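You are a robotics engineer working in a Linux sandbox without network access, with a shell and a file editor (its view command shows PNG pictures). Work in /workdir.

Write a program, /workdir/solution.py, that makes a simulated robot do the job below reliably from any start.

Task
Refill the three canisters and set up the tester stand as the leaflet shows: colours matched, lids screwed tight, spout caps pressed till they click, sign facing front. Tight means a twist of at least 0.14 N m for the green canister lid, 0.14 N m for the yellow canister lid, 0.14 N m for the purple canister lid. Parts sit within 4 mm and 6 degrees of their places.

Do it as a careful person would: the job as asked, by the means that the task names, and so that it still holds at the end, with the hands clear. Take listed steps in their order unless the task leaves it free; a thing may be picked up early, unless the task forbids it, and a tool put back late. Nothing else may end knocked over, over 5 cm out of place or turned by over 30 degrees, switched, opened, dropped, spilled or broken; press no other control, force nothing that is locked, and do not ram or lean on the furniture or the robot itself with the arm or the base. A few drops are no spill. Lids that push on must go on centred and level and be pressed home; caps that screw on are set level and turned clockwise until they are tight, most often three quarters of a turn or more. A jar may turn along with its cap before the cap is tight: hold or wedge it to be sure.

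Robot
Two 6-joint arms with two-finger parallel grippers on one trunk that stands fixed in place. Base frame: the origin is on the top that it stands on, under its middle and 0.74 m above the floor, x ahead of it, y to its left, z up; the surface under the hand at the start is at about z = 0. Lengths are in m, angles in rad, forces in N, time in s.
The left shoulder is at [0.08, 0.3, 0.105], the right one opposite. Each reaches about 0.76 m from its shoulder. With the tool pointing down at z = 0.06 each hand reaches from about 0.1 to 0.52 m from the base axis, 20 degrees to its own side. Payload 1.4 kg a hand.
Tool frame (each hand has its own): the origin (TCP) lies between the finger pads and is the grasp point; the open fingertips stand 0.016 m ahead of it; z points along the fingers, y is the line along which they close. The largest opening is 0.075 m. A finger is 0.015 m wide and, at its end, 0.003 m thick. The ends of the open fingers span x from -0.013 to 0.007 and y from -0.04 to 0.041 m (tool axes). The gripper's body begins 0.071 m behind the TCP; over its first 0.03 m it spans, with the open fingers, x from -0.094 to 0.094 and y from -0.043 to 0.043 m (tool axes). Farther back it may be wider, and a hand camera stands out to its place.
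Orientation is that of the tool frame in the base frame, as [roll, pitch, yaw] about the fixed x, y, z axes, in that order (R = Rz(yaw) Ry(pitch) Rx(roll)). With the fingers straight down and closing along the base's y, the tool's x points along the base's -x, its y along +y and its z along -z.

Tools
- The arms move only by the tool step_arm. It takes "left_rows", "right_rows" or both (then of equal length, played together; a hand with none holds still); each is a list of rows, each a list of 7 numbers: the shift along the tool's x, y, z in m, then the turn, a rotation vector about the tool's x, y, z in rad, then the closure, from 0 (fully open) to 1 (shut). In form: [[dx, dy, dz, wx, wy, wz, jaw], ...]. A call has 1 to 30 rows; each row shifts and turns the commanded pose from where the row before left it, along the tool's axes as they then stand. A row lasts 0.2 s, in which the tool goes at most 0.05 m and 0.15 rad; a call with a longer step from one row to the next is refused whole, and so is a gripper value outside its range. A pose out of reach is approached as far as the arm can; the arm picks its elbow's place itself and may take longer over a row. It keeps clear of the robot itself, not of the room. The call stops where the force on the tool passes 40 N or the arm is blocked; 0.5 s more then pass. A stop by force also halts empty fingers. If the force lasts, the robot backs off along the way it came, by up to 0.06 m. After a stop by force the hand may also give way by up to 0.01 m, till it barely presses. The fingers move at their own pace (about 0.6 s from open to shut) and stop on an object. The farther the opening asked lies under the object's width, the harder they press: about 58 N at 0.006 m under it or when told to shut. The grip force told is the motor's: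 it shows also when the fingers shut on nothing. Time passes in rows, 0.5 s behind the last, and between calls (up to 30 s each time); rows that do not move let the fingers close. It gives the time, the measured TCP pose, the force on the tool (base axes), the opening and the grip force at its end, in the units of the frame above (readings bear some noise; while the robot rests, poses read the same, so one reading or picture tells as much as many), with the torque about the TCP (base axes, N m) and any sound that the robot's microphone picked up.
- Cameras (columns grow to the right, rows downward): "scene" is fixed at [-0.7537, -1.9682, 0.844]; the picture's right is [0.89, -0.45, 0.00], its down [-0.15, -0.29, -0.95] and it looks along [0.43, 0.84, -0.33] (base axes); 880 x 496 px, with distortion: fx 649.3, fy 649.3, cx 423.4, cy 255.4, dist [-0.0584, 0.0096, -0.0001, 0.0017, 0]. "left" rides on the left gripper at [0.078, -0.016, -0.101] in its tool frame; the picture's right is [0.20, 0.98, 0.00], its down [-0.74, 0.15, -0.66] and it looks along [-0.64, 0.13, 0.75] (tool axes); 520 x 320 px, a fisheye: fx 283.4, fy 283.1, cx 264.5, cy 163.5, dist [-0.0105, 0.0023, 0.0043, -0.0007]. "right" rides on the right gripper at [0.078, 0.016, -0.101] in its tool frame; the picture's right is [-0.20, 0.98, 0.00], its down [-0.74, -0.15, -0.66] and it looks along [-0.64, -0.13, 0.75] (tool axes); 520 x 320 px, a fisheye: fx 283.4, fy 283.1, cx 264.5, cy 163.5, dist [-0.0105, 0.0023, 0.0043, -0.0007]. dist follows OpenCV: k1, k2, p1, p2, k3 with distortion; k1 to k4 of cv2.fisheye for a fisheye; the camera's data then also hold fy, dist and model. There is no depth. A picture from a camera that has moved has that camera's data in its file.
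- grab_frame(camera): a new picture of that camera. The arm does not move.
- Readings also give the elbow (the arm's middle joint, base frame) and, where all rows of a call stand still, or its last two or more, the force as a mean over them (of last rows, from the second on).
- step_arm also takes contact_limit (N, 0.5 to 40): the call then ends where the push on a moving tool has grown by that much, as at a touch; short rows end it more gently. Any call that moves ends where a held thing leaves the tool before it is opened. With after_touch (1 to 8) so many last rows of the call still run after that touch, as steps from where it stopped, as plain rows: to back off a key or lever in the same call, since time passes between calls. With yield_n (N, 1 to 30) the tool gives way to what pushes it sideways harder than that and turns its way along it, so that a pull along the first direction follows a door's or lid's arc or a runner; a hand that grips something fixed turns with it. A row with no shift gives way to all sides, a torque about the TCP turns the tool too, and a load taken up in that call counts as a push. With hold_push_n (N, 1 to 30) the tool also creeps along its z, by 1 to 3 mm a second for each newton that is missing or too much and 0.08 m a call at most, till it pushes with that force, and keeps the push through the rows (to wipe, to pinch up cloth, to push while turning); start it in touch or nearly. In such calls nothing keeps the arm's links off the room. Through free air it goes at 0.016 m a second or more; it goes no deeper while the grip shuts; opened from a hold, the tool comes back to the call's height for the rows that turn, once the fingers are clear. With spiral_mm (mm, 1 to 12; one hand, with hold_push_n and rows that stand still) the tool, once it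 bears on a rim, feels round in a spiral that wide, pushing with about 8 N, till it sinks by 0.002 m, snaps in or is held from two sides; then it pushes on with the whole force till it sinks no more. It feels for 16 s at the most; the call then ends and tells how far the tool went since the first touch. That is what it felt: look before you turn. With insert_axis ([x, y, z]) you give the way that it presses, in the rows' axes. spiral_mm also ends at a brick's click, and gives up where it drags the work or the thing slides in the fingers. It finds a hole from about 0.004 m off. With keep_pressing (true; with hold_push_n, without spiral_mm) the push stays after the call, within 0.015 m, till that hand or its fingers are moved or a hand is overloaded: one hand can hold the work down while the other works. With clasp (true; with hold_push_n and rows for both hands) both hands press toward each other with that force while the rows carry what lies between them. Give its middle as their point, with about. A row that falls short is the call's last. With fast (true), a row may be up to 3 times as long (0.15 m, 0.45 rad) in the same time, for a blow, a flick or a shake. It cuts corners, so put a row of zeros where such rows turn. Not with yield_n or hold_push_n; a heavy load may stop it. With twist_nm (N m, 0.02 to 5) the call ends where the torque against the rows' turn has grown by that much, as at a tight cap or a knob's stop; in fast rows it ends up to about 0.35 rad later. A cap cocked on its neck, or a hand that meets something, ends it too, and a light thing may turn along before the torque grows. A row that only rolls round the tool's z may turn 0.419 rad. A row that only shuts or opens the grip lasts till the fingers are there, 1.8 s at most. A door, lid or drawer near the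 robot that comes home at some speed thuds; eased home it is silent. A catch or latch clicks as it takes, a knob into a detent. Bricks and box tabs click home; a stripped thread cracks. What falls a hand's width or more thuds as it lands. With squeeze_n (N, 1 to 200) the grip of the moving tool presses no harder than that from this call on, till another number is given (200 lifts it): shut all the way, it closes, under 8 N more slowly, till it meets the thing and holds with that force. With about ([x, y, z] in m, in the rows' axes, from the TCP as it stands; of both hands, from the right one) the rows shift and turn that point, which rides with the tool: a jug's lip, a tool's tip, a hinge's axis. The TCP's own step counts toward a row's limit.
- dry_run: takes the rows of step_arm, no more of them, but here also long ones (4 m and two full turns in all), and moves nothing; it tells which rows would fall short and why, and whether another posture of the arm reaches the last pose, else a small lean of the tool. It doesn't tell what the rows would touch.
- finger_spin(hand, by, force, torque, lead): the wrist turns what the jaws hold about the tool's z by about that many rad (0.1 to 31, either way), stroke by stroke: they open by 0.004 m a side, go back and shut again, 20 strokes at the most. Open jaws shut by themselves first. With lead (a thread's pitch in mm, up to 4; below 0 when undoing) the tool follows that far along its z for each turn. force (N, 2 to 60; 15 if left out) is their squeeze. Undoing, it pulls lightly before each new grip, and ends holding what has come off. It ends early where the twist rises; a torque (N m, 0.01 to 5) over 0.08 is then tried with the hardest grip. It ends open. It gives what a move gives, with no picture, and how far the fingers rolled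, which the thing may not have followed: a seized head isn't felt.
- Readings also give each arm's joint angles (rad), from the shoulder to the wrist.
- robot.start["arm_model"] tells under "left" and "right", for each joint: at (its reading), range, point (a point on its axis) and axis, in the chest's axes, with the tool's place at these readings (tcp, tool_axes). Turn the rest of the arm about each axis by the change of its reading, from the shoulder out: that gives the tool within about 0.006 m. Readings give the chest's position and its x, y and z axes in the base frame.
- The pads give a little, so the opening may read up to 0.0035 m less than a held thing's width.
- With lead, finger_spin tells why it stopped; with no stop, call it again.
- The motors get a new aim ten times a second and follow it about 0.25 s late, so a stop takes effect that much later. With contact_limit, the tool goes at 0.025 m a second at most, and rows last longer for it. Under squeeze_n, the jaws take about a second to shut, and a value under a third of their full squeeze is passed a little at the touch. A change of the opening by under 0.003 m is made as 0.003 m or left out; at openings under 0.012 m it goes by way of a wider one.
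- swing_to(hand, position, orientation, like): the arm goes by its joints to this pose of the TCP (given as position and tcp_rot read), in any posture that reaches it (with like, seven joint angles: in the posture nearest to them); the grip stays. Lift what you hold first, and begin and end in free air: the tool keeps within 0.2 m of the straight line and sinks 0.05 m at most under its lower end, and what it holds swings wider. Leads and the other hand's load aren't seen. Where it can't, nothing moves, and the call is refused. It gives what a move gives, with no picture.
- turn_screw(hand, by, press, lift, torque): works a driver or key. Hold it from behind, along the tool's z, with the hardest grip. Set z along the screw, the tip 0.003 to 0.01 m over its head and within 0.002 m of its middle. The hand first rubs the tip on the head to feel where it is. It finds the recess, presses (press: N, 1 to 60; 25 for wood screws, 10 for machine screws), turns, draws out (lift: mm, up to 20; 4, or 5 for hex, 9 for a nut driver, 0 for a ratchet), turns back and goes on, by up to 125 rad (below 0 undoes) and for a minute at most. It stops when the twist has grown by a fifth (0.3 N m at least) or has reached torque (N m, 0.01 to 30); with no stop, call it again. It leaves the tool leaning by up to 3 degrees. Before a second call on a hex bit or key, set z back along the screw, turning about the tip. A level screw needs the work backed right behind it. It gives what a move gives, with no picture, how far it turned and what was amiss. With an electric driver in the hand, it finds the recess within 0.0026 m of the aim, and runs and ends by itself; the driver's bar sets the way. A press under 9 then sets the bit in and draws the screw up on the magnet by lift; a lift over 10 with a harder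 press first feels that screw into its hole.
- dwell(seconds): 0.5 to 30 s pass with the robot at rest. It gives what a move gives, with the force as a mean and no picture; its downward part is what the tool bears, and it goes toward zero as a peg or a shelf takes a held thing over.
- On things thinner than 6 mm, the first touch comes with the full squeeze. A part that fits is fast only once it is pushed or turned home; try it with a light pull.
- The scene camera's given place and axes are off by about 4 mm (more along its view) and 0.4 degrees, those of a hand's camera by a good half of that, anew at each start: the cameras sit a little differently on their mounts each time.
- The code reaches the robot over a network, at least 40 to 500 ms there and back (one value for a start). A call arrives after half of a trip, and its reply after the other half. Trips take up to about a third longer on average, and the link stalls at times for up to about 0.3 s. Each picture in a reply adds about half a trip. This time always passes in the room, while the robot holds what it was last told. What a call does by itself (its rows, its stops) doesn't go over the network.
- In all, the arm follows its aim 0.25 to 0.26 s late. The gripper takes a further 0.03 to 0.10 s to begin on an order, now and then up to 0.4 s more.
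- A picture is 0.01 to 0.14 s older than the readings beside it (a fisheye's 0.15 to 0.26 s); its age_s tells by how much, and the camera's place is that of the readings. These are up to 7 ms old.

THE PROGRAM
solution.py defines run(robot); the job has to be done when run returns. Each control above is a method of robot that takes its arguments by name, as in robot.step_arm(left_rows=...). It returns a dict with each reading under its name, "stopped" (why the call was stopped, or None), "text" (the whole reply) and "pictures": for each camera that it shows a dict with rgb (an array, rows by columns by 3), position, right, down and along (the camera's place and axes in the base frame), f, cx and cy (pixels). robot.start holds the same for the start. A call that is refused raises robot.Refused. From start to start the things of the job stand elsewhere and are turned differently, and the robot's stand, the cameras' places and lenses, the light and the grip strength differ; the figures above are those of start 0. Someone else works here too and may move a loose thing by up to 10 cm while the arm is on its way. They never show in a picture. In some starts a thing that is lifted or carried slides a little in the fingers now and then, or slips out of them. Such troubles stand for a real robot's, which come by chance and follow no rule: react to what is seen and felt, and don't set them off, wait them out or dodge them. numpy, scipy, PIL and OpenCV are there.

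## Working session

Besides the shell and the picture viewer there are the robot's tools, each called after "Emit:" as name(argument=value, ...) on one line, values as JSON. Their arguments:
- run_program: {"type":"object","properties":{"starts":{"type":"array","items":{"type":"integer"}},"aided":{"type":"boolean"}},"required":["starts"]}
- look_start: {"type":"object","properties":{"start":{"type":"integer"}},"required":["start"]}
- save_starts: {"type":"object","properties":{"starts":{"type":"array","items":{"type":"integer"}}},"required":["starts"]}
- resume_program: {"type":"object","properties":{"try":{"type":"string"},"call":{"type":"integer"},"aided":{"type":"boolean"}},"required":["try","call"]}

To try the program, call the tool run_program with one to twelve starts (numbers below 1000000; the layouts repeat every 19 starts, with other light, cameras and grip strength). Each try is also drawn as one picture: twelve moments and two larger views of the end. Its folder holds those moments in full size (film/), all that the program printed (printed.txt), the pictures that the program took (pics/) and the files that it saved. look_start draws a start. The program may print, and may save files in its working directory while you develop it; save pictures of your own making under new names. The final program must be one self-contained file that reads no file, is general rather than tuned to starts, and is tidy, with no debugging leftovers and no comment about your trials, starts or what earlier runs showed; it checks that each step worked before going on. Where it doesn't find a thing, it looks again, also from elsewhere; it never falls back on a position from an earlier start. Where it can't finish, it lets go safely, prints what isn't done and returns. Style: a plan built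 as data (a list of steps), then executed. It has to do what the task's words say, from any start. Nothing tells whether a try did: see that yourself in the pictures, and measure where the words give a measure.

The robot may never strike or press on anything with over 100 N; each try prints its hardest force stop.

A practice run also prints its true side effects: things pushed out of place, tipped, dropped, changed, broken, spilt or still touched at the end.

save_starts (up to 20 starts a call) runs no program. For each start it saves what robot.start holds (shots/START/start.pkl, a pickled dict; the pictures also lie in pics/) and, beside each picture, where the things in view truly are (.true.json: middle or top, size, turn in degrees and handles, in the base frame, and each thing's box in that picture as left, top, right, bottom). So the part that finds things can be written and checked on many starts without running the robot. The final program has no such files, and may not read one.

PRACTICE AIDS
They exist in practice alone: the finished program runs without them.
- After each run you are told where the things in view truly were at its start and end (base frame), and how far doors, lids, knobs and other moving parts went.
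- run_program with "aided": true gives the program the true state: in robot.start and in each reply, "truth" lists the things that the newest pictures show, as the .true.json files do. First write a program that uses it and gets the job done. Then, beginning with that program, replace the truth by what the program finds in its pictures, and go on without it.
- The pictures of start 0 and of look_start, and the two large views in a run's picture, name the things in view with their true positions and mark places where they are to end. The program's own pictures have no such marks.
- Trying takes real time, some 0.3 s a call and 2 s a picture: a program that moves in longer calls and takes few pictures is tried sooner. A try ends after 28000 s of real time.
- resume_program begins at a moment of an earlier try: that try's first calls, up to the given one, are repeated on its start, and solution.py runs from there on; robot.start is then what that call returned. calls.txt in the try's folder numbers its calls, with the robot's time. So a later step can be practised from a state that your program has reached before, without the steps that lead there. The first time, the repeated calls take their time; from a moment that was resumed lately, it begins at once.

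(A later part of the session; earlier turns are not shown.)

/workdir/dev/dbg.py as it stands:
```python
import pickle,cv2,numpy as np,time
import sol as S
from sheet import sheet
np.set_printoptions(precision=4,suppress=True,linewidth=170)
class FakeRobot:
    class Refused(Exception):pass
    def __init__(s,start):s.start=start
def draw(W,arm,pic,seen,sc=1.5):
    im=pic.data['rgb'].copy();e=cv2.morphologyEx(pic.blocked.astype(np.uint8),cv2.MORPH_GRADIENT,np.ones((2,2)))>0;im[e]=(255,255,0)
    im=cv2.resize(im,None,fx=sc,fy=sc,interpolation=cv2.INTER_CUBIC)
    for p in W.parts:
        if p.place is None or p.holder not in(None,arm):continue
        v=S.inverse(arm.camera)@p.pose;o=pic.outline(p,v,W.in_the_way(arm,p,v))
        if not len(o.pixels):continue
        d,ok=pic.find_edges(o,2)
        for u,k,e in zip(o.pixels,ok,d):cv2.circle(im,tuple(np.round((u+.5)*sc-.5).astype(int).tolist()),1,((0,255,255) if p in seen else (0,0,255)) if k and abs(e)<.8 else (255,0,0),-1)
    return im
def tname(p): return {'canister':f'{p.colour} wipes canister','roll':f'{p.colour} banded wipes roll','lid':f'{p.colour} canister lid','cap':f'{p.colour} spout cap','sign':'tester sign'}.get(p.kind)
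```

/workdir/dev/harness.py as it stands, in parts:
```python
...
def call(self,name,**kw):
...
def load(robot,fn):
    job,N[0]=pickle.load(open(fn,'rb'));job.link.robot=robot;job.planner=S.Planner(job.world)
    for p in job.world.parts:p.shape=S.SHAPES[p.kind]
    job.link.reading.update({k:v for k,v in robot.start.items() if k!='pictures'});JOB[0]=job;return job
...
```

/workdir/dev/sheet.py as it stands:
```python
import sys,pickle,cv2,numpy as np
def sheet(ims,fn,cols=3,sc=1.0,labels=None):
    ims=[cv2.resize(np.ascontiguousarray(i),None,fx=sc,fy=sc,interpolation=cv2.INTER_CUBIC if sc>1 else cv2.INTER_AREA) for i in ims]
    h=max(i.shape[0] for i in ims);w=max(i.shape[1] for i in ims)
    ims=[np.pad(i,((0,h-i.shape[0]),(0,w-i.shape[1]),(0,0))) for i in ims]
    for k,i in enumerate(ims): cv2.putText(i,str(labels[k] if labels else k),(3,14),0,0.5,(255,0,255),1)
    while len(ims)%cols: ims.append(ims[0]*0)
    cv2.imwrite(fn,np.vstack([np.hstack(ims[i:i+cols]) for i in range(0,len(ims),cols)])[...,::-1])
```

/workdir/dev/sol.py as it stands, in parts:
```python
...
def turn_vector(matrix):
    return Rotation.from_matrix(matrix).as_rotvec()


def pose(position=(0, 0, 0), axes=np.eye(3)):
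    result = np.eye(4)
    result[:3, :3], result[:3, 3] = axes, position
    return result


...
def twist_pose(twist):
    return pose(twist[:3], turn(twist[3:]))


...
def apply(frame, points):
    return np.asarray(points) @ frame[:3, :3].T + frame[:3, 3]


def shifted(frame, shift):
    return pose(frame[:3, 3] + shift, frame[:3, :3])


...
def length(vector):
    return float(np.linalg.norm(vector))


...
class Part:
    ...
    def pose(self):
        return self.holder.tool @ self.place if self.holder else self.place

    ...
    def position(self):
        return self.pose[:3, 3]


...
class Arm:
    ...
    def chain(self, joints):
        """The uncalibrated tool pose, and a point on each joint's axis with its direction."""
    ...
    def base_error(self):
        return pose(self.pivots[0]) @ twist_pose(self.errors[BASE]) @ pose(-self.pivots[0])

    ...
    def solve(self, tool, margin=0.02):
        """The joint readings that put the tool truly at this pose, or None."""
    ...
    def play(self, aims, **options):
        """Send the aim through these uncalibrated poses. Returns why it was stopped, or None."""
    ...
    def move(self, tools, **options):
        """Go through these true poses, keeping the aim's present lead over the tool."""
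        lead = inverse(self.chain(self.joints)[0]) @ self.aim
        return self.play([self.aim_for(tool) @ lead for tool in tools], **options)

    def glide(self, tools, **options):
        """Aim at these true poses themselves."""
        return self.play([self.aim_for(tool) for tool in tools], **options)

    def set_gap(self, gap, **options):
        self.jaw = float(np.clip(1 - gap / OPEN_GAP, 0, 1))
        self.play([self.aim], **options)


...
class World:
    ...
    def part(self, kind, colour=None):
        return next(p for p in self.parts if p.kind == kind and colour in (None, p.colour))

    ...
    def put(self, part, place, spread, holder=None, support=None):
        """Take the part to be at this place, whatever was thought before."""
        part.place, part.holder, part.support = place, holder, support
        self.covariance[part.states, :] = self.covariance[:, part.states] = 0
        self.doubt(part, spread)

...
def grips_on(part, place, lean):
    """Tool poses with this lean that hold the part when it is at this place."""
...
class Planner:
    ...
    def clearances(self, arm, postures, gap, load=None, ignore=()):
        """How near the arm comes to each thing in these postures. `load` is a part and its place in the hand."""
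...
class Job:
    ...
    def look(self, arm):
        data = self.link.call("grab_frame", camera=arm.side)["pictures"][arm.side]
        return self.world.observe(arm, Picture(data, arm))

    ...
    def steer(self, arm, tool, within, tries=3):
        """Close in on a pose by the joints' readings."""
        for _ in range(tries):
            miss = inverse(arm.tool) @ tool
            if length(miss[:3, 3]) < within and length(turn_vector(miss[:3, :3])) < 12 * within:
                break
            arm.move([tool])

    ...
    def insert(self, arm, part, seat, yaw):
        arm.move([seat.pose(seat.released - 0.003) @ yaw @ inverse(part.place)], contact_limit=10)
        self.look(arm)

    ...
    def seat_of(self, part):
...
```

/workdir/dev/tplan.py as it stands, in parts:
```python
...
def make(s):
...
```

```bash
cd /workdir/dev; cat src/4_plan.py src/5_job.py
```

```text
# ---------------------------------------------------------------- where the arms can go

# How a part is held: the pads' height over its base, the gap to come with and the squeeze.
Grip = namedtuple("Grip", "height gap squeeze")
GRIPS = {"canister": Grip(0.075, 0.075, 18), "roll": Grip(0.075, 0.072, 14), "lid": Grip(0.0115, 0.075, 20),
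         "cap": Grip(0.0115, 0.055, 14), "sign": Grip(0.044, 0.03, 25)}
# A way to take or leave a part: the tool's pose there, and how far above that it hovers first.
Reach = namedtuple("Reach", "cost arm tool hover")
LEANS = np.radians([0, 10, -10, 20, -20, 30, -30, 38])
HEADINGS = np.radians(np.arange(-180, 180, 15))
TUCKED = np.array([0, -0.45, 1.35, 1.1, np.pi / 2, 0])
POLE = Tube(0, 0, 0.05, 0, 0.8)
LEAFLET_X, LEAFLET_SLOPE = 0.47, 0.33
NO_WAY = 1000.0


def hover_over(part):
    """How far above its grip the hand passes over a part."""
    return part.shape.height + 0.035 - GRIPS[part.kind].height


def grips_on(part, place, lean):
    """Tool poses with this lean that hold the part when it is at this place."""
    point = apply(place, UP * GRIPS[part.kind].height)
    headings = HEADINGS
    if part.kind == "sign":
        headings = np.arctan2(place[1, 1], place[0, 1]) + np.array([0, np.pi])
    return [pose(point, tool_axes(heading, lean)) @ pose(-PAD) for heading in headings]


class Planner:
    """Chooses grips and routes that keep clear of all that is known."""

    def __init__(self, world):
        self.world = world

    def room(self, balls):
        """The distances from the bench, the left wall, the leaflet's side of the bench and the pole."""
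        bare = self.world.votes > 0
        ys = GRID[0, :, 1]
        wall = max(ys[bare.sum(0) > 15].max(initial=0) - 0.03, 0.42)
        depth = bare[GRID[:, 0, 0] >= LEAFLET_X].sum(0)
        front = LEAFLET_X + CELL * np.maximum(minimum_filter1d(depth, 5) - 1.5, 0)
        x, y, z, radius = balls.T
        ahead = np.minimum(np.interp(y, ys, front) + LEAFLET_SLOPE * z, 0.73) - x
        ahead = np.where(x < 0.7, np.maximum(ahead, z - 0.28), ahead)
        return [(distance - radius).min() for distance in (z, wall - y, ahead, distance_to(POLE, balls[:, :3]))]

    def clearances(self, arm, postures, gap, load=None, ignore=()):
        """How near the arm comes to each thing in these postures. `load` is a part and its place in the hand."""
        hand = arm.hand_balls(gap)
        if load:
            points = apply(load[1], np.vstack([surface_points(solid) for solid in load[0].shape.solids]))
            hand = np.vstack([hand, np.c_[points, np.zeros(len(points))]])
        balls, own = [], []
        for joints in postures:
            near, far = arm.link_balls(joints)
            moved = np.c_[apply(arm.true_tool(joints), hand[:, :3]), hand[:, 3]]
            own.append(gap_between(moved, near))
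            balls += [moved, far, near[2:]]
        balls = np.vstack(balls)
        result = self.room(balls) + [min(own)]
        for part in self.world.known():
            if part not in ignore and not part.holder:
                local = apply(inverse(part.pose), balls[:, :3])
                result += [(distance_to(solid, local) - balls[:, 3]).min() for solid in part.shape.solids]
        for other in self.world.arms:
            if other is not arm and other not in ignore:
                result.append(gap_between(balls, other.body_balls()) - 0.015)
        return np.array(result)

    def route(self, arm, goal):
        """Joint waypoints to the goal, by way of postures that are tucked up as far as is needed."""
        start, load = arm.joints, arm.load and (arm.load, arm.load.place)
        at_ends = self.clearances(arm, [start, goal], arm.gap, load)
        needed = np.minimum(at_ends - 0.003 - 0.1 * np.abs(at_ends), 0.025)
        for first, second in sorted(itertools.product((0, 0.15, 0.35, 0.65, 1), repeat=2), key=sum):
            path = joint_path([start, tucked(start, first), tucked(goal, second), goal])
            if (self.clearances(arm, path, arm.gap, load) >= needed).all():
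                return path[1:]
        raise Trouble(f"no clear route for the {arm.side} arm")

    def best_reach(self, arm, tools, hover, gap, load=None, ignore=()):
        """The tool pose, of these, that is easiest on the joints and has most room."""
        options, ignore = [], [*ignore, *self.world.arms]
        for tool in tools:
            postures = [arm.solve(shifted(tool, UP * share * hover), 0.06) for share in (0, 1)]
            if postures[0] is not None and postures[1] is not None:
                options.append((max(arm.strain(joints) for joints in postures), postures, tool))
        best = Reach(NO_WAY, arm, None, hover)
        for strain, (low, high), tool in sorted(options, key=lambda option: option[0]):
            if strain >= best.cost:
                break
            room = np.minimum(self.clearances(arm, [low, (low + high) / 2], gap, ignore=ignore),
                              self.clearances(arm, [high], gap, load, ignore))
            cost = strain + 3 * (np.clip(1 - room[1:] / 0.02, 0, None) ** 2).sum()
            if room.min() > 0 and cost < best.cost:
                best = Reach(cost, arm, tool, hover)
        return best

    def to_take(self, arm, part, place, lean):
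        return self.best_reach(arm, grips_on(part, place, lean), hover_over(part), GRIPS[part.kind].gap, ignore=[part])

    def to_leave(self, arm, part, held, seat):
        """How to bring a part that is held so to its seat."""
        yaws = [0] if part.kind == "sign" else HEADINGS
        tools = [seat.release() @ pose(axes=turn(UP * yaw)) @ inverse(held) for yaw in yaws]
        hover = seat.mouth + HOVER - seat.released
        return self.best_reach(arm, tools, hover, part.shape.width + OPENING, (part, held), [part])

    def transfer(self, part, place, seat, arms):
        """The cheapest way for one arm to take the part at that place, counting the way to leave it."""
        best = Reach(NO_WAY, None, None, 0)
        for lean, arm in itertools.product(LEANS, arms):
            cost = abs(lean) * (6 if part.kind == "lid" else 1.5)
            if cost < best.cost:
                take = self.to_take(arm, part, place, lean)
                if cost + take.cost < best.cost:
                    cost += take.cost + self.to_leave(arm, part, inverse(take.tool) @ place, seat).cost
                    best = min(best, take._replace(cost=cost), key=lambda reach: reach.cost)
        return best

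    def free_spots(self, part):
        """Seats on bare bench between the arms, the roomiest first."""
        room = cv2.distanceTransform(binary_closing(self.world.votes > 0).astype(np.uint8), cv2.DIST_L2, 5) * CELL
        for other in self.world.known():
            if other is not part:
                local = apply(inverse(other.pose), GRID + UP * 0.01)
                room = np.min([room] + [distance_to(solid, local) for solid in other.shape.solids], axis=0)
        merit = np.minimum(room, 0.1) - 0.15 * np.linalg.norm(GRID - [0.28, 0, 0], axis=2) - (room < 0.055)
        spots = []
        while len(spots) < 6 and merit.max() > -0.5:
            spot = GRID[np.unravel_index(merit.argmax(), merit.shape)]
            merit[np.linalg.norm(GRID - spot, axis=2) < 0.07] = -1
            spots.append(Seat(None, pose(spot), 0, 0))
        return spots

    def first_leg(self, part, seat):
        """How to take the part, and where to: its seat, or a spot where the other arm takes over."""
        arms = self.world.arms
        direct = self.transfer(part, part.pose, seat, arms)
        best = direct.cost, direct, seat
        if direct.cost > RELAY_COST and part.kind != "sign":
            for spot in self.free_spots(part):
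                second = self.transfer(part, spot.pose(), seat, arms)
                if second.cost < min(best[0], direct.cost - 2):
                    first = self.transfer(part, part.pose, spot, arms)
                    best = min(best, (max(first.cost, second.cost) + 2, first, spot), key=lambda leg: leg[0])
                if best[0] < RELAY_COST:
                    break
        if best[0] >= NO_WAY:
            raise Trouble(f"no way to bring the {part.name} to its place")
        return best[1:]


HOVER, OPENING, RELAY_COST = 0.015, 0.014, 6


class Seat(namedtuple("Seat", "support place mouth released")):
    """Where a part is to rest on its support. Its base meets the mouth and is released so far above that."""

    def pose(self, above=0.0):
        return (self.support.pose @ self.place if self.support else self.place) @ pose(UP * above)

    def release(self):
        return self.pose(self.released)


def gap_between(first, second):
    return (cdist(first[:, :3], second[:, :3]) - first[:, 3:] - second[:, 3]).min()


def tucked(joints, share):
    return joints + share * (TUCKED - joints) * [0, 1, 1, 1, 1, 0]


def joint_path(corners):
    path = [corners[0]]
    for corner in corners[1:]:
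        count = int(np.ceil(length((corner - path[-1]) * [1.3, 1.3, 1.2, 0.8, 0.7, 0.7]) / 0.1))
        path += list(np.linspace(path[-1], corner, count + 1)[1:])
    return path


# ---------------------------------------------------------------- the skills

# Postures to look from, but for the first joint: rolled to the robot's middle, straight ahead, rolled outwards.
INWARD, AHEAD, OUTWARD = [-0.3, 1.45, 1.4, 1.2, 1.9], [-0.1, 1.55, 1.45, 1.57, 0], [-0.3, 1.45, 1.4, 1.95, -1.9]
SURVEY = [[0, *INWARD], [0.55, *INWARD], [-0.8, *INWARD], [-0.6, *AHEAD], [0, *AHEAD], [0.6, *AHEAD], [0.8, *OUTWARD], [-0.4, *OUTWARD]]
SEARCH = [[heading, *rest] for rest in (AHEAD, INWARD, OUTWARD) for heading in np.arange(-1.2, 1.3, 0.4)]
TRIES = 4


class Job:
    def __init__(self, robot):
        self.link = Link(robot)
        self.arms = [Arm(self.link, side) for side in ("left", "right")]
        self.world = World(self.arms)
        self.planner = Planner(self.world)

    def look(self, arm):
        data = self.link.call("grab_frame", camera=arm.side)["pictures"][arm.side]
        return self.world.observe(arm, Picture(data, arm))

    def park(self, arm):
        goal = TUCKED + [-0.1, 0, 0, 0, 0, 0]
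        if length(arm.joints - goal) > 0.2:
            arm.travel(self.planner.route(arm, goal))

    def go(self, arm, joints):
        """Bring an arm to a posture, with the other one parked if it is anywhere near."""
        other = next(each for each in self.arms if each is not arm)
        if abs(other.tool[1, 3] - arm.true_tool(joints)[1, 3]) < 0.4:
            self.park(other)
        arm.travel(self.planner.route(arm, joints))

    def view_from(self, arm, joints):
        joints = np.array(joints)
        if self.planner.clearances(arm, [joints], arm.gap)[:5].min() > 0.015:
            self.go(arm, joints)
            return self.look(arm)
        return []

    def survey(self):
        for arm in self.arms:
            arm.travel(joint_path([arm.joints, arm.joints - [0, 0.25, 0, 0, 0, 0]])[1:])
        for arm in self.arms:
            for view in SURVEY:
                self.view_from(arm, view)
            self.park(arm)
        for part in self.world.parts:
            if part.place is None:
                self.find(part)

    def find(self, part):
        """Look from one view after another, beginning with those that face where the part last was."""
        last = part.position if part.place is not None else np.array([0.3, 0, 0])
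        self.world.forget(part)

        def remoteness(view):
            camera = view[0].true_tool(np.array(view[1])) @ view[0].mount
            return length(camera[:3, 3] - camera[:3, 2] * camera[2, 3] / camera[2, 2] - last)

        for arm, joints in sorted(itertools.product(self.arms, SEARCH), key=remoteness):
            if part in self.view_from(arm, joints):
                return
        raise Trouble(f"the {part.name} is nowhere to be seen")

    def steer(self, arm, tool, within, tries=3):
        """Close in on a pose by the joints' readings."""
        for _ in range(tries):
            miss = inverse(arm.tool) @ tool
            if length(miss[:3, 3]) < within and length(turn_vector(miss[:3, :3])) < 12 * within:
                break
            arm.move([tool])

    def take(self, part, reach):
        arm, grip, world = reach.arm, GRIPS[part.kind], self.world
        relative = inverse(part.pose) @ reach.tool
        planned = part.position
        arm.jaw = 1 - grip.gap / OPEN_GAP
        self.go(arm, arm.solve(shifted(reach.tool, UP * reach.hover), -0.1))
        for above in (reach.hover, 0):
            if part not in self.look(arm):
                raise Trouble(f"the {part.name} is not where it was")
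            if length(part.position - planned) > 0.02:
                raise Trouble(f"the {part.name} has been moved")
            tool = part.pose @ relative
            if above:
                arm.move([shifted(tool, UP * above * 0.6), shifted(tool, UP * 0.003)])
            self.steer(arm, tool, 0.0025, 2)
        arm.set_gap(0, squeeze_n=grip.squeeze)
        if not -0.005 < arm.gap - part.shape.width < 0.004:
            raise Trouble(f"the fingers missed the {part.name}")
        held = inverse(arm.tool) @ part.pose
        held[1, 3] -= apply(held, UP * grip.height)[1]
        world.put(part, held, (0.0015, 0.0015, 0.001, 0.025, 0.025, 0.03), holder=arm)
        arm.load = part
        arm.move([shifted(arm.tool, UP * reach.hover)])
        self.look(arm)

    def bring(self, arm, part, seat):
        """Carry the held part to just above its seat's mouth and line it up by sight."""
        reach = self.planner.to_leave(arm, part, part.place, seat)
        if reach.tool is None:
            raise Trouble(f"the {arm.side} arm cannot reach the {part.name}'s place")
        yaw = inverse(seat.release()) @ reach.tool @ part.place
        self.go(arm, arm.solve(shifted(reach.tool, UP * reach.hover), -0.1))
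        for above in (0.007, 0.004):
            self.look(arm)
            self.steer(arm, seat.pose(seat.mouth + above) @ yaw @ inverse(part.place), 0.001, 2)
        return yaw

    def insert(self, arm, part, seat, yaw):
        arm.move([seat.pose(seat.released - 0.003) @ yaw @ inverse(part.place)], contact_limit=10)
        self.look(arm)

    def let_go(self, arm, part, seat):
        self.world.put(part, seat.pose() if seat.released else part.pose, (0.002, 0.002, 0.002, 0.02, 0.02, 0.02), support=seat.support)
        arm.load = None
        arm.set_gap(part.shape.width + OPENING)
        self.look(arm)
        arm.move([shifted(arm.tool, UP * hover_over(part))])
        self.look(arm)

    def seat_of(self, part):
        world = self.world
        if part.kind == "canister":
            return Seat(world.stand, pose([0, RING_Y[part.colour], PLATE_Z]), RING_Z - PLATE_Z, 0)
        if part.kind == "sign":
            return Seat(world.stand, pose([SLOT_X, 0, PLATE_Z]), RAIL_Z - PLATE_Z, 0)
        if part.kind == "cap":
            return Seat(world.part("lid", part.colour), pose(UP * 0.0167), 0.0063, 0)
        if part.kind == "roll":
            return Seat(world.part("canister", part.colour), pose(UP * 0.004), 0.096, 0.036)
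        return Seat(world.part("canister", part.colour), pose(UP * 0.089), 0.0107, 0)

    def place(self, kind, colour=None):
        part = self.world.part(kind, colour)
        while part.support is None:
            reach, seat = self.planner.first_leg(part, self.seat_of(part))
            self.take(part, reach)
            yaw = self.bring(reach.arm, part, seat)
            self.insert(reach.arm, part, seat, yaw)
            self.let_go(reach.arm, part, seat)
```

```bash
cd /workdir/dev; cat harness.py; cat /workdir/solution.py; ls /workdir/runs
```

```text
import sys,os,pickle,time,traceback,shutil,glob,inspect
from dbg import *
S.Link.__getstate__=lambda s:{**s.__dict__,'robot':None,'reading':{k:v for k,v in s.reading.items() if k!='pictures'}}
KLOG=[];N=[0];LOG=[];TRUTH={}
def caller():
    return '/'.join(f.function for f in inspect.stack()[2:9][::-1] if f.filename.endswith('sol.py') and f.function not in('call','play','wrap'))[-22:]
_call=S.Link.call
def call(self,name,**kw):
    N[0]+=1
    r=_call(self,name,**kw)
    if 'truth' in r: TRUTH.clear();TRUTH.update({t['name']:t for t in r['truth']})
    LOG.append((N[0],name,kw,{k:v for k,v in r.items() if k!='pictures'},None))
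    if name!='grab_frame':
        for a in JOB[0].arms:
            if kw.get('hand')==a.side or a.side+'_rows' in kw or name=='dwell':
                if not r['stopped']: KLOG.append((N[0],a.side,a.joints,a.solve(a.base_error()@a.aim@S.twist_pose(a.errors[S.TOOL]),-1),a.errors.copy(),a.read('contact_force'),a.read('wrist_torque'),a.chain(a.joints)))
                o={k:(np.round(v,3).tolist() if isinstance(v,list) else v) for k,v in kw.items() if not k.endswith('_rows') and k!='hand'}
                extra=' '.join(l for l in r['text'].split('\n') if not l.startswith(('left_','right_','chest','time','left joints','right joints')))
                print(f"#{N[0]} {caller()} {name if name!='step_arm' else len(kw[a.side+'_rows'])} {o or ''} {a.side[0]} p{np.round(a.tool[:3,3]*1e3,1)} F{np.round(a.read('contact_force'),0)} M{a.read('wrist_torque')} g{a.gap*1e3:.1f}/{a.read('grip_force')} {extra[:260]}".replace('  ',' '))
    return r
S.Link.call=call
_obs=S.World.observe;FOCUS=[None];JOB=[None]
def observe(self,arm,pic):
    os.makedirs('snap',exist_ok=True);pickle.dump((self,arm,pic.data,dict(TRUTH)),open(f'snap/{N[0]:04d}.pkl','wb'))
    c0=arm.camera;seen=_obs(self,arm,pic);D=S.inverse(c0)@arm.camera
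    os.makedirs('ov',exist_ok=True);cv2.imwrite(f'ov/{N[0]:04d}.jpg',draw(self,arm,pic,seen,1.5)[...,::-1])
    f=FOCUS[0];msg=''
    if f is not None and f.place is not None:
        seat=JOB[0].seat_of(f)
        def rel(P):
            R=S.inverse(seat.pose())@P;return f"{np.round(R[:3,3]*1e3,1)} tilt{np.degrees(R[:2,2]).round(1)}"
        if seat.support.place is not None and S.length(seat.pose()[:2,3]-f.position[:2])<.03: msg+=' seat'+rel(f.pose)
        if f.holder: msg+=f" held{np.round(S.apply(f.place,S.UP*S.GRIPS[f.kind].height)*1e3,1)}"
        t=TRUTH.get(tname(f))
        if t: msg+=f" true{t['centre']} tilt{t['tilt']}"
    print(f"#{N[0]} look {arm.side[0]} d{S.length(D[:3,3])*1e3:.1f}/{np.degrees(S.length(S.turn_vector(D[:3,:3]))):.2f} [{' '.join((p.colour or ' ')[0]+p.kind[:3] for p in seen)}]{msg}".replace('  ',' '))
    return seen
S.World.observe=observe
def save(job):
    pickle.dump((job,N[0]),open(f'ck{N[0]:04d}.pkl','wb'))
def load(robot,fn):
    job,N[0]=pickle.load(open(fn,'rb'));job.link.robot=robot;job.planner=S.Planner(job.world)
    for p in job.world.parts:p.shape=S.SHAPES[p.kind]
    job.link.reading.update({k:v for k,v in robot.start.items() if k!='pictures'});JOB[0]=job;return job
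def new(robot):
    JOB[0]=S.Job(robot);shutil.copy('/workdir/dev/sol.py','sol_used.py');return JOB[0]
def step(job,name,*args):
    save(job);print(f'== {name} {args} after call {N[0]}')
    FOCUS[0]=job.world.part(*args) if args else None
    getattr(job,name)(*args)
def guard(f):
    def run(robot):
        out=sys.stdout;sys.stdout=open('trace.txt','w',buffering=1)
        try: f(robot);msg='ok'
        except Exception: print(traceback.format_exc()[-700:]);msg=traceback.format_exc()[-120:]
        sys.stdout=out;pickle.dump(LOG,open('log.pkl','wb'));pickle.dump(KLOG,open('klog.pkl','wb'));print(msg,N[0])
    return run
import sys;sys.path.insert(0,'/workdir/dev')
from harness import *
import harness as H
@guard
def run(robot):
    job=load(robot,'/workdir/runs/012_start5/ck0224.pkl');W=job.world;arm=job.arms[0];part=H.FOCUS[0]=W.part('lid','green')
    job.look(arm);arm.set_gap(0,squeeze_n=45)
    for i in range(4):
        arm.play([S.shifted(arm.aim,-S.UP*.005)]);print(np.degrees(part.pose[:2,2]).round(1))
    job.look(arm)
    for i in range(4): arm.play([S.shifted(arm.aim,S.UP*.005)])
    for d in ([.004,0,0],[-.008,0,0],[.004,.004,0],[0,-.008,0],[0,.004,0]): arm.play([S.shifted(arm.aim,d)])
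    job.look(arm)
    # free air, for the stiffness of every joint
    arm.set_gap(.075);arm.load=None;W.put(part,part.pose,np.ones(6)*.001,support=W.part('canister','green'));arm.move([S.shifted(arm.tool,S.UP*.03)])
    rs=np.random.RandomState(0);q0=arm.joints-[0,.25,0,0,0,0];arm.travel(S.joint_path([arm.joints,q0])[1:])
    for i in range(25): arm.play([arm.chain(q0+rs.randn(6)*.03)[0]])
002_start1
003_start5
004_start5
005_start5
006_start5
006_start9
007_start5
008_start5
009_start5
010_start5
011_start5
012_start5
013_start5
```

```bash
cd /workdir/dev; cat kq.py; cut -c1-220 ../runs/013_start5/trace.txt | head -24; cat dbg.py | head -40; cat tplan.py; cat lay.py
```

```text
from dbg import *
import sys,glob
K=sum([pickle.load(open(f,'rb')) for r in sys.argv[1:] for f in glob.glob(f'/workdir/runs/{r}*/klog.pkl')],[])
X=[];Y=[]
for n,side,q,qa,err,F,M,(T,piv,ax) in K:
    if qa is None:continue
    qa=qa+err[S.OFFSETS]+err[S.PLAY];J=np.vstack([np.cross(ax,T[:3,3]-piv).T,ax.T]);tau=-J.T@np.r_[F,M];X.append(qa-q);Y.append(tau)
    if len(X)<16:print(n,((qa-q)*1e3).round(0),tau.round(2))
X=np.array(X);Y=np.array(Y)
for j in range(6):
    c=np.polyfit(X[:,j],Y[:,j],1);print(j,c.round(2),'res',np.std(Y[:,j]-np.polyval(c,X[:,j])).round(3),'spread',X[:,j].std().round(4))
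#225 look l d0.1/0.09 [ sta glid ycan rsig] seat[-1.5 0.9 3.8] tilt[-0.5 -0.1] held[-0.4 0.  6.6] true[0.334, 0.127, 0.11] tilt2
#226 set_gap 1 {'squeeze_n': 45} l p[328.9 128.8 117.8] F[ 2. -2. 8.] M[0.02, 0.16, -0.01] g60.1/42.2 
#227 1 l p[329. 128.8 117. ] F[ 2. -3. 10.] M[0.11, 0.26, 0.03] g60.1/42.0 
[-1.1  0. ]
#228 1 l p[327.6 129.1 116.7] F[ 2. -2. 14.] M[0.04, 0.31, -0.02] g60.1/42.4 
[-1.4  0. ]
#229 1 l p[327.9 129.7 116.4] F[ 3. -3. 16.] M[0.07, 0.34, 0.07] g60.1/42.0 
[-1.7  0.2]
#230 1 l p[327.4 128.4 116. ] F[ 1. -2. 18.] M[0.06, 0.47, 0.01] g60.1/41.9 
[-2.3  0.7]
#231 look l d0.8/0.15 [ sta glid ycan rsig] seat[-2.4 -0.3 3.2] tilt[-2.3 -0.2] held[-0.3 0.  6.7] true[0.332, 0.127, 0.11] tilt3
#232 1 l p[327.6 128.2 117.2] F[ 0. -1. 14.] M[0.03, 0.37, -0.02] g60.1/42.0 
#233 1 l p[328. 128.7 117. ] F[-3. 2. 9.] M[-0.02, 0.26, 0.01] g60.1/42.2 
#234 1 l p[328.7 128.2 117.7] F[-2. 2. 6.] M[-0.03, 0.17, 0.02] g60.1/41.6 
#235 1 l p[328.7 127.4 117.8] F[-3. 2. 2.] M[-0.04, 0.12, -0.05] g60.1/42.1 
#236 1 l p[330.4 127.6 117.7] F[-3. 0. 4.] M[-0.07, 0.13, 0.02] g60.1/42.4 
#237 1 l p[328.4 127.1 117.8] F[ 3. -2. 8.] M[-0.03, 0.18, 0.0] g60.1/42.4 
#238 1 l p[329.4 128.5 117.8] F[ 1. -2. 7.] M[-0.05, 0.17, 0.04] g60.1/42.2 
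#239 1 l p[327.8 126.7 117.4] F[-2. 2. 4.] M[-0.02, 0.11, -0.01] g60.1/41.6 
#240 1 l p[328.4 127.5 117.4] F[-0. 0. 6.] M[-0.02, 0.15, 0.03] g60.1/41.5 
#241 look l d0.6/0.05 [ sta glid ycan rsig] seat[-1. -0.4 3.1] tilt[-1.1 -0.3] held[-0.2 0.  6.8] true[0.334, 0.126, 0.109] tilt2
#242 set_gap 1 l p[329.3 127.4 118.1] F[ 0. -2. 0.] M[0.04, 0.0, 0.0] g74.9/0.0 
#243 move 1 l p[329.1 128.9 136.8] F[-4. 3. -2.] M[-0.02, -0.12, 0.05] g74.9/0.0 
#244 travel 4 l p[317.7 139.7 206. ] F[ 1. -1. 1.] M[0.02, -0.02, 0.03] g74.9/0.1 
import pickle,cv2,numpy as np,time
import sol as S
from sheet import sheet
np.set_printoptions(precision=4,suppress=True,linewidth=170)
class FakeRobot:
    class Refused(Exception):pass
    def __init__(s,start):s.start=start
def draw(W,arm,pic,seen,sc=1.5):
    im=pic.data['rgb'].copy();e=cv2.morphologyEx(pic.blocked.astype(np.uint8),cv2.MORPH_GRADIENT,np.ones((2,2)))>0;im[e]=(255,255,0)
    im=cv2.resize(im,None,fx=sc,fy=sc,interpolation=cv2.INTER_CUBIC)
    for p in W.parts:
        if p.place is None or p.holder not in(None,arm):continue
        v=S.inverse(arm.camera)@p.pose;o=pic.outline(p,v,W.in_the_way(arm,p,v))
        if not len(o.pixels):continue
        d,ok=pic.find_edges(o,2)
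        for u,k,e in zip(o.pixels,ok,d):cv2.circle(im,tuple(np.round((u+.5)*sc-.5).astype(int).tolist()),1,((0,255,255) if p in seen else (0,0,255)) if k and abs(e)<.8 else (255,0,0),-1)
    return im
def tname(p): return {'canister':f'{p.colour} wipes canister','roll':f'{p.colour} banded wipes roll','lid':f'{p.colour} canister lid','cap':f'{p.colour} spout cap','sign':'tester sign'}.get(p.kind)
from dbg import *
import lay,sys
SY={1:-.17,2:-.17,10:-.17,0:-.07,3:-.07,12:-.07,13:-.07,17:-.07,15:-.02,6:.08,16:.08,18:.13,7:.33}
def make(s):
    st=pickle.load(open(f'../shots/{s}/start.pkl','rb'));J=S.Job(FakeRobot(st));W=J.world;T=lay.truth(s);sy=SY.get(s,.03)
    W.stand.place=S.pose([.336,sy,0]);G=S.GRID
    lf=T.get('tester stand leaflet',{'centre':[.59,sy]})['centre']
    W.votes[:]=1;W.votes[(G[...,1]>sy+.6)|((G[...,0]>lf[0]-.097)&(abs(G[...,1]-lf[1])<.21))]=-1
    for p in W.parts[1:]:
        t=T.get(tname(p))
        if t is None:t={'centre':[.19,sy,0],'yaw':-90} if p.kind=='sign' else {'centre':[.16,sy-.42,0]}
        p.place=S.pose([*t['centre'][:2],.005 if p.kind=='sign' else 0],S.turn(S.UP*np.radians(t['yaw']+90)) if p.kind=='sign' else np.eye(3))
    W.block.place=S.shifted(W.sign.place,-S.UP*.005)
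    return J
def setq(J,a,q): J.link.reading[a.side+'_joint angles']=list(np.insert(q,2,0))
def hl(t): return '%4d/%3d'%(np.degrees(np.arctan2(t[0,1],t[1,1])*-1),np.degrees(np.arcsin(-t[2,0])))
if __name__=='__main__':
  for s in map(int,sys.argv[1:]):
    J=make(s);W=J.world;P=J.planner;print('layout',s);t0=time.time()
    for kind in('canister','roll','lid','cap','sign'):
      out=[]
      for c in (S.COLOURS if kind!='sign' else [None]):
        p=W.part(kind,c)
        try:
          while p.support is None:
            for a in J.arms:setq(J,a,S.TUCKED+[-.1,0,0,0,0,0])
            r,seat=P.first_leg(p,J.seat_of(p));a=r.arm;held=S.inverse(r.tool)@p.pose
            l=P.to_leave(a,p,held,seat);q=a.solve(S.shifted(r.tool,S.UP*r.hover));n1=len(P.route(a,q));setq(J,a,q)
            p.place,p.holder,a.load=held,a,p
            q=a.solve(S.shifted(l.tool,S.UP*l.hover));n2=len(P.route(a,q))
            p.place,p.holder,a.load,p.support=seat.pose(),None,None,seat.support
            out.append(f"{a.side[0]} {hl(r.tool)}>{hl(l.tool)[:4]} c{r.cost:.1f} {n1}/{n2}"+(' RELAY' if not seat.support else ''))
        except S.Trouble as e:
          out.append('FAIL '+str(e));seat=J.seat_of(p);p.place,p.holder,a.load,p.support=seat.pose(),None,None,seat.support
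      print('  ',kind[:4],' | '.join(out))
    print('   t',round(time.time()-t0,1))
import json,glob,numpy as np
def truth(s):
    T={}
    for f in glob.glob(f'/workdir/shots/{s}/pics/*.true.json'):
        d=json.load(open(f))
        for t in (d if isinstance(d,list) else d.get('things',d.get('truth'))):T[t['name']]=t
    return T
if __name__=='__main__':
    print(json.dumps(truth(5)['tester stand leaflet']),json.dumps(truth(5)['tester sign']))
    for s in range(19):
        T=truth(s);l=T.get('tester stand leaflet')
        def c(n):
            t=T.get(n);return '(%4d,%4d)'%tuple(np.array(t['centre'][:2])*1e3) if t else '(    ?    )'
        print(s,c('tester stand leaflet'),l and [l[k] for k in l if k in('size','turn_deg','turn')],'can',*[c(k+' wipes canister') for k in('green','yellow','purple')],'roll',*[c(k+' banded wipes roll') for k in('green','yellow','purple')],c('black end cap'))
```

```bash
cd /workdir/dev; cat > /tmp/k2.py <<'E'
import sys;sys.path.insert(0,'/workdir/dev')
from dbg import *
import glob
K=sum([pickle.load(open(f,'rb')) for r in ['013'] for f in glob.glob(f'/workdir/runs/{r}*/klog.pkl')],[])
X=[];Y=[]
for n,side,q,qa,err,F,M,(T,piv,ax) in K:
    if qa is None:continue
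    qa=qa+err[S.OFFSETS]+err[S.PLAY];J=np.vstack([np.cross(ax,T[:3,3]-piv).T,ax.T]);tau=-J.T@np.r_[F,M]
    print(n,((qa-q)*1e3).round(0),tau.round(2))
L=pickle.load(open('/workdir/runs/013_start5/log.pkl','rb'))
print(L[2][3]['text'])
print([t for t in L[0][3]['truth'] if 'green' in t['name']])
E
python3 /tmp/k2.py; ls ../runs/013_start5; cat ../runs/013_start5/printed.txt | tail -30
```

```text
226 [  5.  19.  20. -20.   2.   3.] [-0.21  2.37  2.51  0.39 -0.09  0.09]
227 [  5.  20.  35. -37.   2.   4.] [-0.29  2.84  2.93  0.31 -0.11  0.05]
228 [  1.  31.  40. -47.  -2.   3.] [-0.18  3.87  3.51  0.03 -0.19  0.1 ]
229 [  3.  38.  51. -60.  -2.   3.] [-0.17  4.54  4.35  0.26 -0.25  0.05]
230 [ -1.  51.  54. -63.  -2.   3.] [-0.39  4.95  4.43 -0.06 -0.1   0.06]
232 [ -1.  49.  38. -44.  -2.   3.] [-0.21  3.98  3.25 -0.34 -0.12  0.06]
233 [  1.  43.  24. -28.  -2.   3.] [-0.03  2.53  0.92 -1.3  -0.01 -0.11]
234 [  1.  34.  17. -18.  -2.   3.] [ 0.09  1.78  0.65 -0.89 -0.05 -0.08]
235 [-1. 24. 10. -8. -2.  3.] [ 0.14  0.74 -0.34 -0.97 -0.01 -0.03]
236 [ -4.  27.   5. -12.  -2.  -4.] [-0.35  1.07  0.21 -0.7   0.25 -0.13]
237 [  5.  12.  25. -12.  -2.   9.] [ 0.13  2.39  2.62  0.5  -0.22  0.12]
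238 [ -6.  15.  22. -11.  -2.  -5.] [-0.31  1.97  1.92  0.18  0.09 -0.02]
239 [ 5. 30. -1. -9. -2.  8.] [ 0.09  1.06  0.04 -0.87 -0.03 -0.06]
240 [ -1.  20.  13. -12.  -2.   1.] [-0.02  1.6   1.13 -0.28 -0.03 -0.03]
242 [ -1.  22.  15. -13.  -4.   1.] [-0.43  0.11  0.38  0.26  0.16 -0.01]
243 [  4.   6. -11.   7.   0.   3.] [ 0.07 -0.49 -1.51 -0.99  0.06 -0.19]
244 [  7. -18.  11.  -3.   0.   3.] [-0.08  0.18  0.66  0.5  -0.03  0.03]
245 [ 9. -7. 10. 10.  7. -0.] [ 0.24  0.31  1.15  0.8  -0.21  0.11]
246 [ -5. -11. -10. -12.  -3.   7.] [ 0.03 -0.66 -0.92 -0.36  0.02 -0.  ]
247 [-7. -3.  5. -9.  6. -6.] [-0.14  0.17  0.29  0.14  0.09 -0.03]
248 [ -5. -15.  -9.   1.  -2.  -7.] [-0.36 -0.34 -0.81 -0.49  0.26 -0.15]
249 [ 6. -8.  5.  1.  7.  5.] [ 0.19  0.29  0.52  0.2  -0.14  0.12]
250 [ -4.   6. -14.  -6.  -2.  -6.] [ 0.01 -0.78 -1.27 -0.66  0.11 -0.16]
251 [ 5.  8. -1. 10. -2. -7.] [ 0.17 -0.24 -0.89 -0.66  0.   -0.09]
252 [-4.  8. -6.  3. -3.  7.] [ 0.32 -0.29 -1.05 -0.79 -0.15 -0.02]
253 [ -1. -13. -14.  12.   4.  -9.] [ 0.08 -0.77 -0.85 -0.18  0.07 -0.06]
254 [9. 6. 8. 6. 2. 8.] [ 0.07  0.68  0.92  0.37 -0.11  0.1 ]
255 [ -5.  -9. -21.   1.   7.   2.] [ 0.18 -0.67 -0.81 -0.3   0.   -0.03]
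256 [ -4.  10. -13.  11.  13.   7.] [-0.01 -0.6  -1.64 -1.1   0.18 -0.15]
257 [ 2. -9. 11. -7. -7. -7.] [-0.12  0.33  1.04  0.77 -0.01  0.03]
258 [-6. 11. -5. -1. 14. -8.] [-0.23 -0.45 -1.41 -0.98  0.28 -0.18]
259 [ 6. 17.  4. -8. -4.  9.] [-0.06  0.43  0.72  0.27 -0.1   0.1 ]
260 [ -0.  -2. -25.   8.  11.   1.] [-0.36 -0.58 -0.7  -0.14  0.33 -0.09]
261 [  7.  14. -22.  -5.  11.  -7.] [ 0.5  -0.45 -1.1  -0.7  -0.08 -0.1 ]
262 [ -9.  -3. -22.   8.  -7.   6.] [ 0.04 -0.47 -0.56 -0.14  0.05 -0.05]
263 [ 3. 13. -7. -2. -7.  3.] [ 0.33  0.21  0.83  0.57 -0.3   0.14]
264 [ -3.  -2. -26.  -8.   7.  -6.] [-0.24 -0.67 -0.71 -0.09  0.26 -0.08]
265 [  5.   2. -22.  11.  -2.  -6.] [ 0.36 -0.55 -0.7  -0.15 -0.13 -0.03]
266 [ -8.  24. -15. -11.  -2.   3.] [-0.25  0.18 -0.19 -0.38  0.13 -0.02]
267 [ -5.   1. -19.  -6.   3.  -6.] [-0.16 -0.    0.43  0.42  0.11  0.02]
268 [  6.   0. -10. -13.   0.   5.] [ 0.27 -0.48 -0.54 -0.13 -0.13  0.04]
269 [ 5. 14.  4.  5. -6. -7.] [ 0.2   0.15 -0.11 -0.19 -0.11 -0.03]
time: 371.7
left_position: [0.3317, 0.1225, 0.1191]
left_tcp_rot: [3.088, 0.037, 1.866]
left_contact_force: [2.2, -2.6, 10.4]
left_wrist_torque: [0.11, 0.26, 0.03]
left_finger_gap: 0.0601
left_grip_force: 42.0
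left_joint angles: [0.668, 0.279, 0.0, 1.525, 1.276, 1.593, -0.607]
left_elbow: [0.133, 0.243, 0.3591]
right_position: [0.314, -0.3242, 0.407]
right_tcp_rot: [-3.128, 1.143, 3.055]
right_contact_force: [0.6, 0.6, 0.7]
right_wrist_torque: [-0.01, 0.04, 0.04]
right_finger_gap: 0.0581
right_grip_force: 0.1
right_joint angles: [-0.084, -0.445, 0.0, 1.318, 1.127, 1.588, 0.002]
right_elbow: [-0.034, -0.2919, 0.3428]
left joints allow a turn about the tool's z of: [1.396, -2.793]
chest position: [0.0001, -0.0, 0.1051]
chest axes: [[1.0, 0.0, 0.0001], [0.0, 1.0, 0.0], [-0.0001, 0.0, 1.0]]
[{'name': 'green wipes canister', 'centre': [0.335, 0.126, 0.057], 'size': [0.054, 0.054, 0.1], 'yaw': -119.0, 'tilt': 2, 'foot_top_z': [0.006, 0.108]}, {'name': 'green banded wipes roll', 'centre': [0.335, 0.126, 0.061], 'size': [0.044, 0.044, 0.101], 'yaw': -8.0, 'tilt': 2, 'foot_top_z': [0.01, 0.113]}, {'name': 'green canister lid', 'centre': [0.334, 0.127, 0.11], 'size': [0.062, 0.062, 0.023], 'yaw': 159.0, 'tilt': 2, 'foot_top_z': [0.096, 0.123]}, {'name': 'green spout cap', 'centre': [0.376, -0.166, 0.007], 'size': [0.033, 0.033, 0.014], 'yaw': -164.0, 'tilt': 0, 'foot_top_z': [0.0, 0.014]}]
calls.txt
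film
film.png
klog.pkl
log.pkl
ov
pics
printed.txt
snap
solution.py
trace.txt
ok 269
```

```bash
cd /workdir/dev; cat > tscrew.py <<'E'
from tplan import *
def runs(P,arm,lid,lean):
    ok=[]
    for tool in S.grips_on(lid,lid.pose,lean):
        q=arm.solve(tool,0.1)
        ok.append(None if q is None or P.clearances(arm,[q],.072,ignore=[lid,*P.world.arms,P.world.part('canister',lid.colour),P.world.part('roll',lid.colour)])[1:].min()<.004 else q)
    best=[]
    n=len(ok)
    for i in range(n):
        r=[]
        while len(r)<n and ok[(i-len(r))%n] is not None and (not r or abs(ok[(i-len(r))%n]-ok[r[-1]]).max()<1): r.append((i-len(r))%n)
        if len(r)>len(best):best=r
    return best,ok
for s in (1,0,15,5,6,18,7):
    J=make(s);W=J.world;P=J.planner
    for kind in('canister','roll','lid'):
        for c in S.COLOURS:
            p=W.part(kind,c);seat=J.seat_of(p);p.place=seat.pose();p.support=seat.support
    for c in S.COLOURS:
        lid=W.part('lid',c);out=[]
        for a in J.arms:
            for lean in (0,10,20):
                b,ok=runs(P,a,lid,np.radians(lean))
                out.append(f"{a.side[0]}{lean}:{max(0,len(b)-1)*15:3d}"+(f"(q3 {min(ok[i][2] for i in b):.2f} q4 {max(ok[i][3] for i in b):.2f})" if b and lean==0 else ''))
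        print(s,c[0],' '.join(out))
print(J.arms[0].pivots,J.arms[0].tip,J.arms[0].limits)
E
python3 tscrew.py
```

```text
1 g l0:  0 l10:  0 l20:105 r0:225(q3 1.23 q4 1.40) r10:210 r20:195
1 y l0:  0 l10:  0 l20:  0 r0:225(q3 1.53 q4 1.32) r10:210 r20:195
1 p l0:  0 l10:  0 l20:  0 r0:225(q3 1.66 q4 1.29) r10:225 r20:195
0 g l0: 30(q3 1.21 q4 1.41) l10:180 l20:180 r0:  0(q3 1.16 q4 1.43) r10:135 r20:150
0 y l0:  0 l10:  0 l20:105 r0:225(q3 1.21 q4 1.41) r10:210 r20:180
0 p l0:  0 l10:  0 l20:  0 r0:225(q3 1.52 q4 1.32) r10:210 r20:195
15 g l0:225(q3 1.23 q4 1.40) l10:210 l20:195 r0:  0 r10:  0 r20:105
15 y l0:  0(q3 1.19 q4 1.42) l10:135 l20:150 r0: 30(q3 1.18 q4 1.42) r10:180 r20:180
15 p l0:  0 l10:  0 l20: 60 r0:225(q3 1.38 q4 1.36) r10:210 r20:195
5 g l0:225(q3 1.42 q4 1.35) l10:210 l20:195 r0:  0 r10:  0 r20: 30
5 y l0: 45(q3 1.16 q4 1.43) l10:195 l20:180 r0:  0 r10:120 r20:135
5 p l0:  0 l10:  0 l20:135 r0:225(q3 1.19 q4 1.42) r10:210 r20:180
6 g l0:225(q3 1.54 q4 1.32) l10:210 l20:195 r0:  0 r10:  0 r20:  0
6 y l0:225(q3 1.25 q4 1.40) l10:225 l20:195 r0:  0 r10:  0 r20:105
6 p l0:  0(q3 1.21 q4 1.41) l10:135 l20:150 r0: 30(q3 1.16 q4 1.43) r10:180 r20:165
18 g l0:240(q3 1.63 q4 1.30) l10:210 l20:210 r0:  0 r10:  0 r20:  0
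18 y l0:225(q3 1.43 q4 1.34) l10:210 l20:195 r0:  0 r10:  0 r20:  0
18 p l0: 45(q3 1.19 q4 1.42) l10:210 l20:180 r0:  0 r10:105 r20:135
7 g l0:225(q3 1.54 q4 1.32) l10:210 l20:195 r0:  0 r10:  0 r20:  0
7 y l0:225(q3 1.66 q4 1.29) l10:225 l20:195 r0:  0 r10:  0 r20:  0
7 p l0:225(q3 1.64 q4 1.30) l10:210 l20:210 r0:  0 r10:  0 r20:  0
[[0.06   0.2999 0.064 ]
 [0.08   0.2999 0.1049]
 [0.0801 0.2999 0.3689]
 [0.325  0.2999 0.4289]
 [0.3645 0.2999 0.3549]
 [0.325  0.3    0.3196]] [[-1.     -0.0001 -0.      0.281 ]
 [-0.0001  1.      0.      0.2999]
 [ 0.      0.     -1.      0.1886]
 [ 0.      0.      0.      1.    ]] [[-2.5831  3.0194]
 [-1.5359  2.0595]
 [ 0.0349  3.0543]
 [-1.5359  1.5359]
 [ 0.0349  3.1067]
 [-2.0595  2.0595]]
```

```bash
cd /workdir/dev; cat > ex.py <<'E'
from harness import *
import harness as H
K=np.array([80,80,80,10,10,10.])
def aimq(arm): return arm.solve(arm.base_error()@arm.aim@S.twist_pose(arm.errors[S.TOOL]),-1)+arm.errors[S.OFFSETS]+arm.errors[S.PLAY]
def wrench(arm,point):
    _,piv,ax=arm.chain(arm.joints+arm.errors[S.OFFSETS]);J=np.vstack([np.cross(ax,point-piv).T,ax.T])
    return np.linalg.solve(J.T,K*(aimq(arm)-arm.joints))
def pressing(arm,tool,point,w):
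    q=arm.solve(tool,-.2);_,piv,ax=arm.chain(q+arm.errors[S.OFFSETS]);J=np.vstack([np.cross(ax,point-piv).T,ax.T])
    return arm.chain(q+J.T@np.array(w,float)/K)[0]
def tr(*names):
    return ' | '.join(f"{n[:1]+n.split()[-1][:3]} z{H.TRUTH[n]['centre'][2]} y{H.TRUTH[n]['yaw']} t{H.TRUTH[n]['tilt']}" for n in names if n in H.TRUTH)
def peek(job,arm): job.link.call('grab_frame',camera=arm.side)
def stroke(P,arm,lid,lean):
    ok=[];T=S.grips_on(lid,lid.pose,lean)
    for tool in T:
        q=arm.solve(tool,0.08);ok.append(q)
    best=[];n=len(ok)
    for i in range(n):
        r=[]
        while len(r)<n and ok[(i-len(r))%n] is not None and (not r or abs(ok[(i-len(r))%n]-ok[r[-1]]).max()<1): r.append((i-len(r))%n)
        if len(r)>len(best):best=r
    return [T[i] for i in best]
E
cat > /workdir/solution.py <<'E'
import sys;sys.path.insert(0,'/workdir/dev')
from ex import *
@guard
def run(robot):
    job=load(robot,'/workdir/runs/012_start5/ck0224.pkl');W=job.world;arm=job.arms[0];lid=H.FOCUS[0]=W.part('lid','green');can=W.part('canister','green')
    job.look(arm)
    W.put(lid,lid.pose,np.ones(6)*.001,support=can);arm.load=None;arm.set_gap(.075)
    for k,F in enumerate((8,20,20)):
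        job.look(arm)
        place=S.pose([*(W.stand.pose@S.pose([0,.095,0]))[:2,3],lid.position[2]],np.eye(3));lid.place=place
        T=stroke(job.planner,arm,lid,0);c=S.apply(place,S.UP*.01)
        i=int(np.argmin([S.length(S.turn_vector(t[:3,:3]@arm.tool[:3,:3].T)) for t in T]))
        arm.glide(T[:i+1][::-1]);job.look(arm);job.steer(arm,T[0],.0015,2)
        arm.set_gap(0,squeeze_n=45)
        for t in T:
            arm.play([pressing(arm,t,c,[0,0,-F,0,0,0])]);peek(job,arm)
            print('W',F,wrench(arm,c).round(2),'miss',((arm.tool[:3,3]-t[:3,3])*1e3).round(1),np.degrees(S.turn_vector(arm.tool[:3,:3]@t[:3,:3].T)).round(1),tr('green canister lid','green wipes canister'))
        arm.glide([T[-1]]);arm.set_gap(.075)
    arm.move([S.shifted(arm.tool,S.UP*.04)]);job.look(arm)
E
```

```text
(no output)
```

Emit:
resume_program(try="012_start5", call=224, aided=true)

```text
start 5: the program ran to its end; ended at 516 s after 124 calls; force stops 0; side effects: none; picture: runs/014_start5/film.png
truly, at the start (base frame, m): green wipes canister middle [0.415, 0.334, 0.05], turned -91.0 degrees; green banded wipes roll middle [0.168, -0.121, 0.051], turned -60.0 degrees; yellow wipes canister middle [0.414, 0.424, 0.05], turned -52.0 degrees; yellow banded wipes roll middle [0.426, 0.036, 0.051], turned 80.0 degrees; purple wipes canister middle [0.452, 0.18, 0.05], turned -180.0 degrees; purple banded wipes roll middle [0.401, -0.269, 0.051], turned 162.0 degrees; tester sign middle [0.167, 0.059, 0.028], turned -100.0 degrees; green canister lid middle [0.305, 0.476, 0.012], turned -97.0 degrees; green spout cap middle [0.376, -0.166, 0.007], turned -164.0 degrees; yellow canister lid middle [0.207, 0.222, 0.012], turned -72.0 degrees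; yellow spout cap middle [0.296, -0.166, 0.007], turned -12.0 degrees; purple canister lid middle [0.325, 0.333, 0.012], turned -84.0 degrees; purple spout cap middle [0.332, -0.317, 0.007], turned -108.0 degrees; black end cap middle [0.315, -0.525, 0.009], turned -98.0 degrees; tester stand leaflet middle [0.589, -0.08, 0.133], turned -91.0 degrees; slotted block middle [0.167, 0.059, 0.008], turned -100.0 degrees
truly, at the end (base frame, m): green wipes canister middle [0.336, 0.125, 0.056], turned 8.0 degrees; green banded wipes roll middle [0.337, 0.125, 0.061], turned 119.0 degrees; yellow wipes canister middle [0.336, 0.031, 0.056], turned -111.0 degrees; yellow banded wipes roll middle [0.335, 0.032, 0.061], turned 49.0 degrees; purple wipes canister middle [0.336, -0.066, 0.056], turned 136.0 degrees; purple banded wipes roll middle [0.094, -0.065, 0.051], turned 72.0 degrees; tester sign middle [0.167, 0.059, 0.028], turned -100.0 degrees; green canister lid middle [0.336, 0.125, 0.104], turned -156.0 degrees; green spout cap middle [0.376, -0.166, 0.007], turned -164.0 degrees; yellow canister lid middle [0.207, 0.222, 0.012], turned -72.0 degrees; yellow spout cap middle [0.296, -0.166, 0.007], turned -12.0 degrees; purple canister lid middle [0.325, 0.333, 0.012], turned -84.0 degrees; purple spout cap middle [0.332, -0.317, 0.007], turned -108.0 degrees; slotted block middle [0.167, 0.059, 0.008], turned -100.0 degrees; tester stand leaflet middle [0.589, -0.08, 0.133], turned -91.0 degrees; black end cap middle [0.315, -0.525, 0.009], turned -98.0 degrees
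ok 348
```

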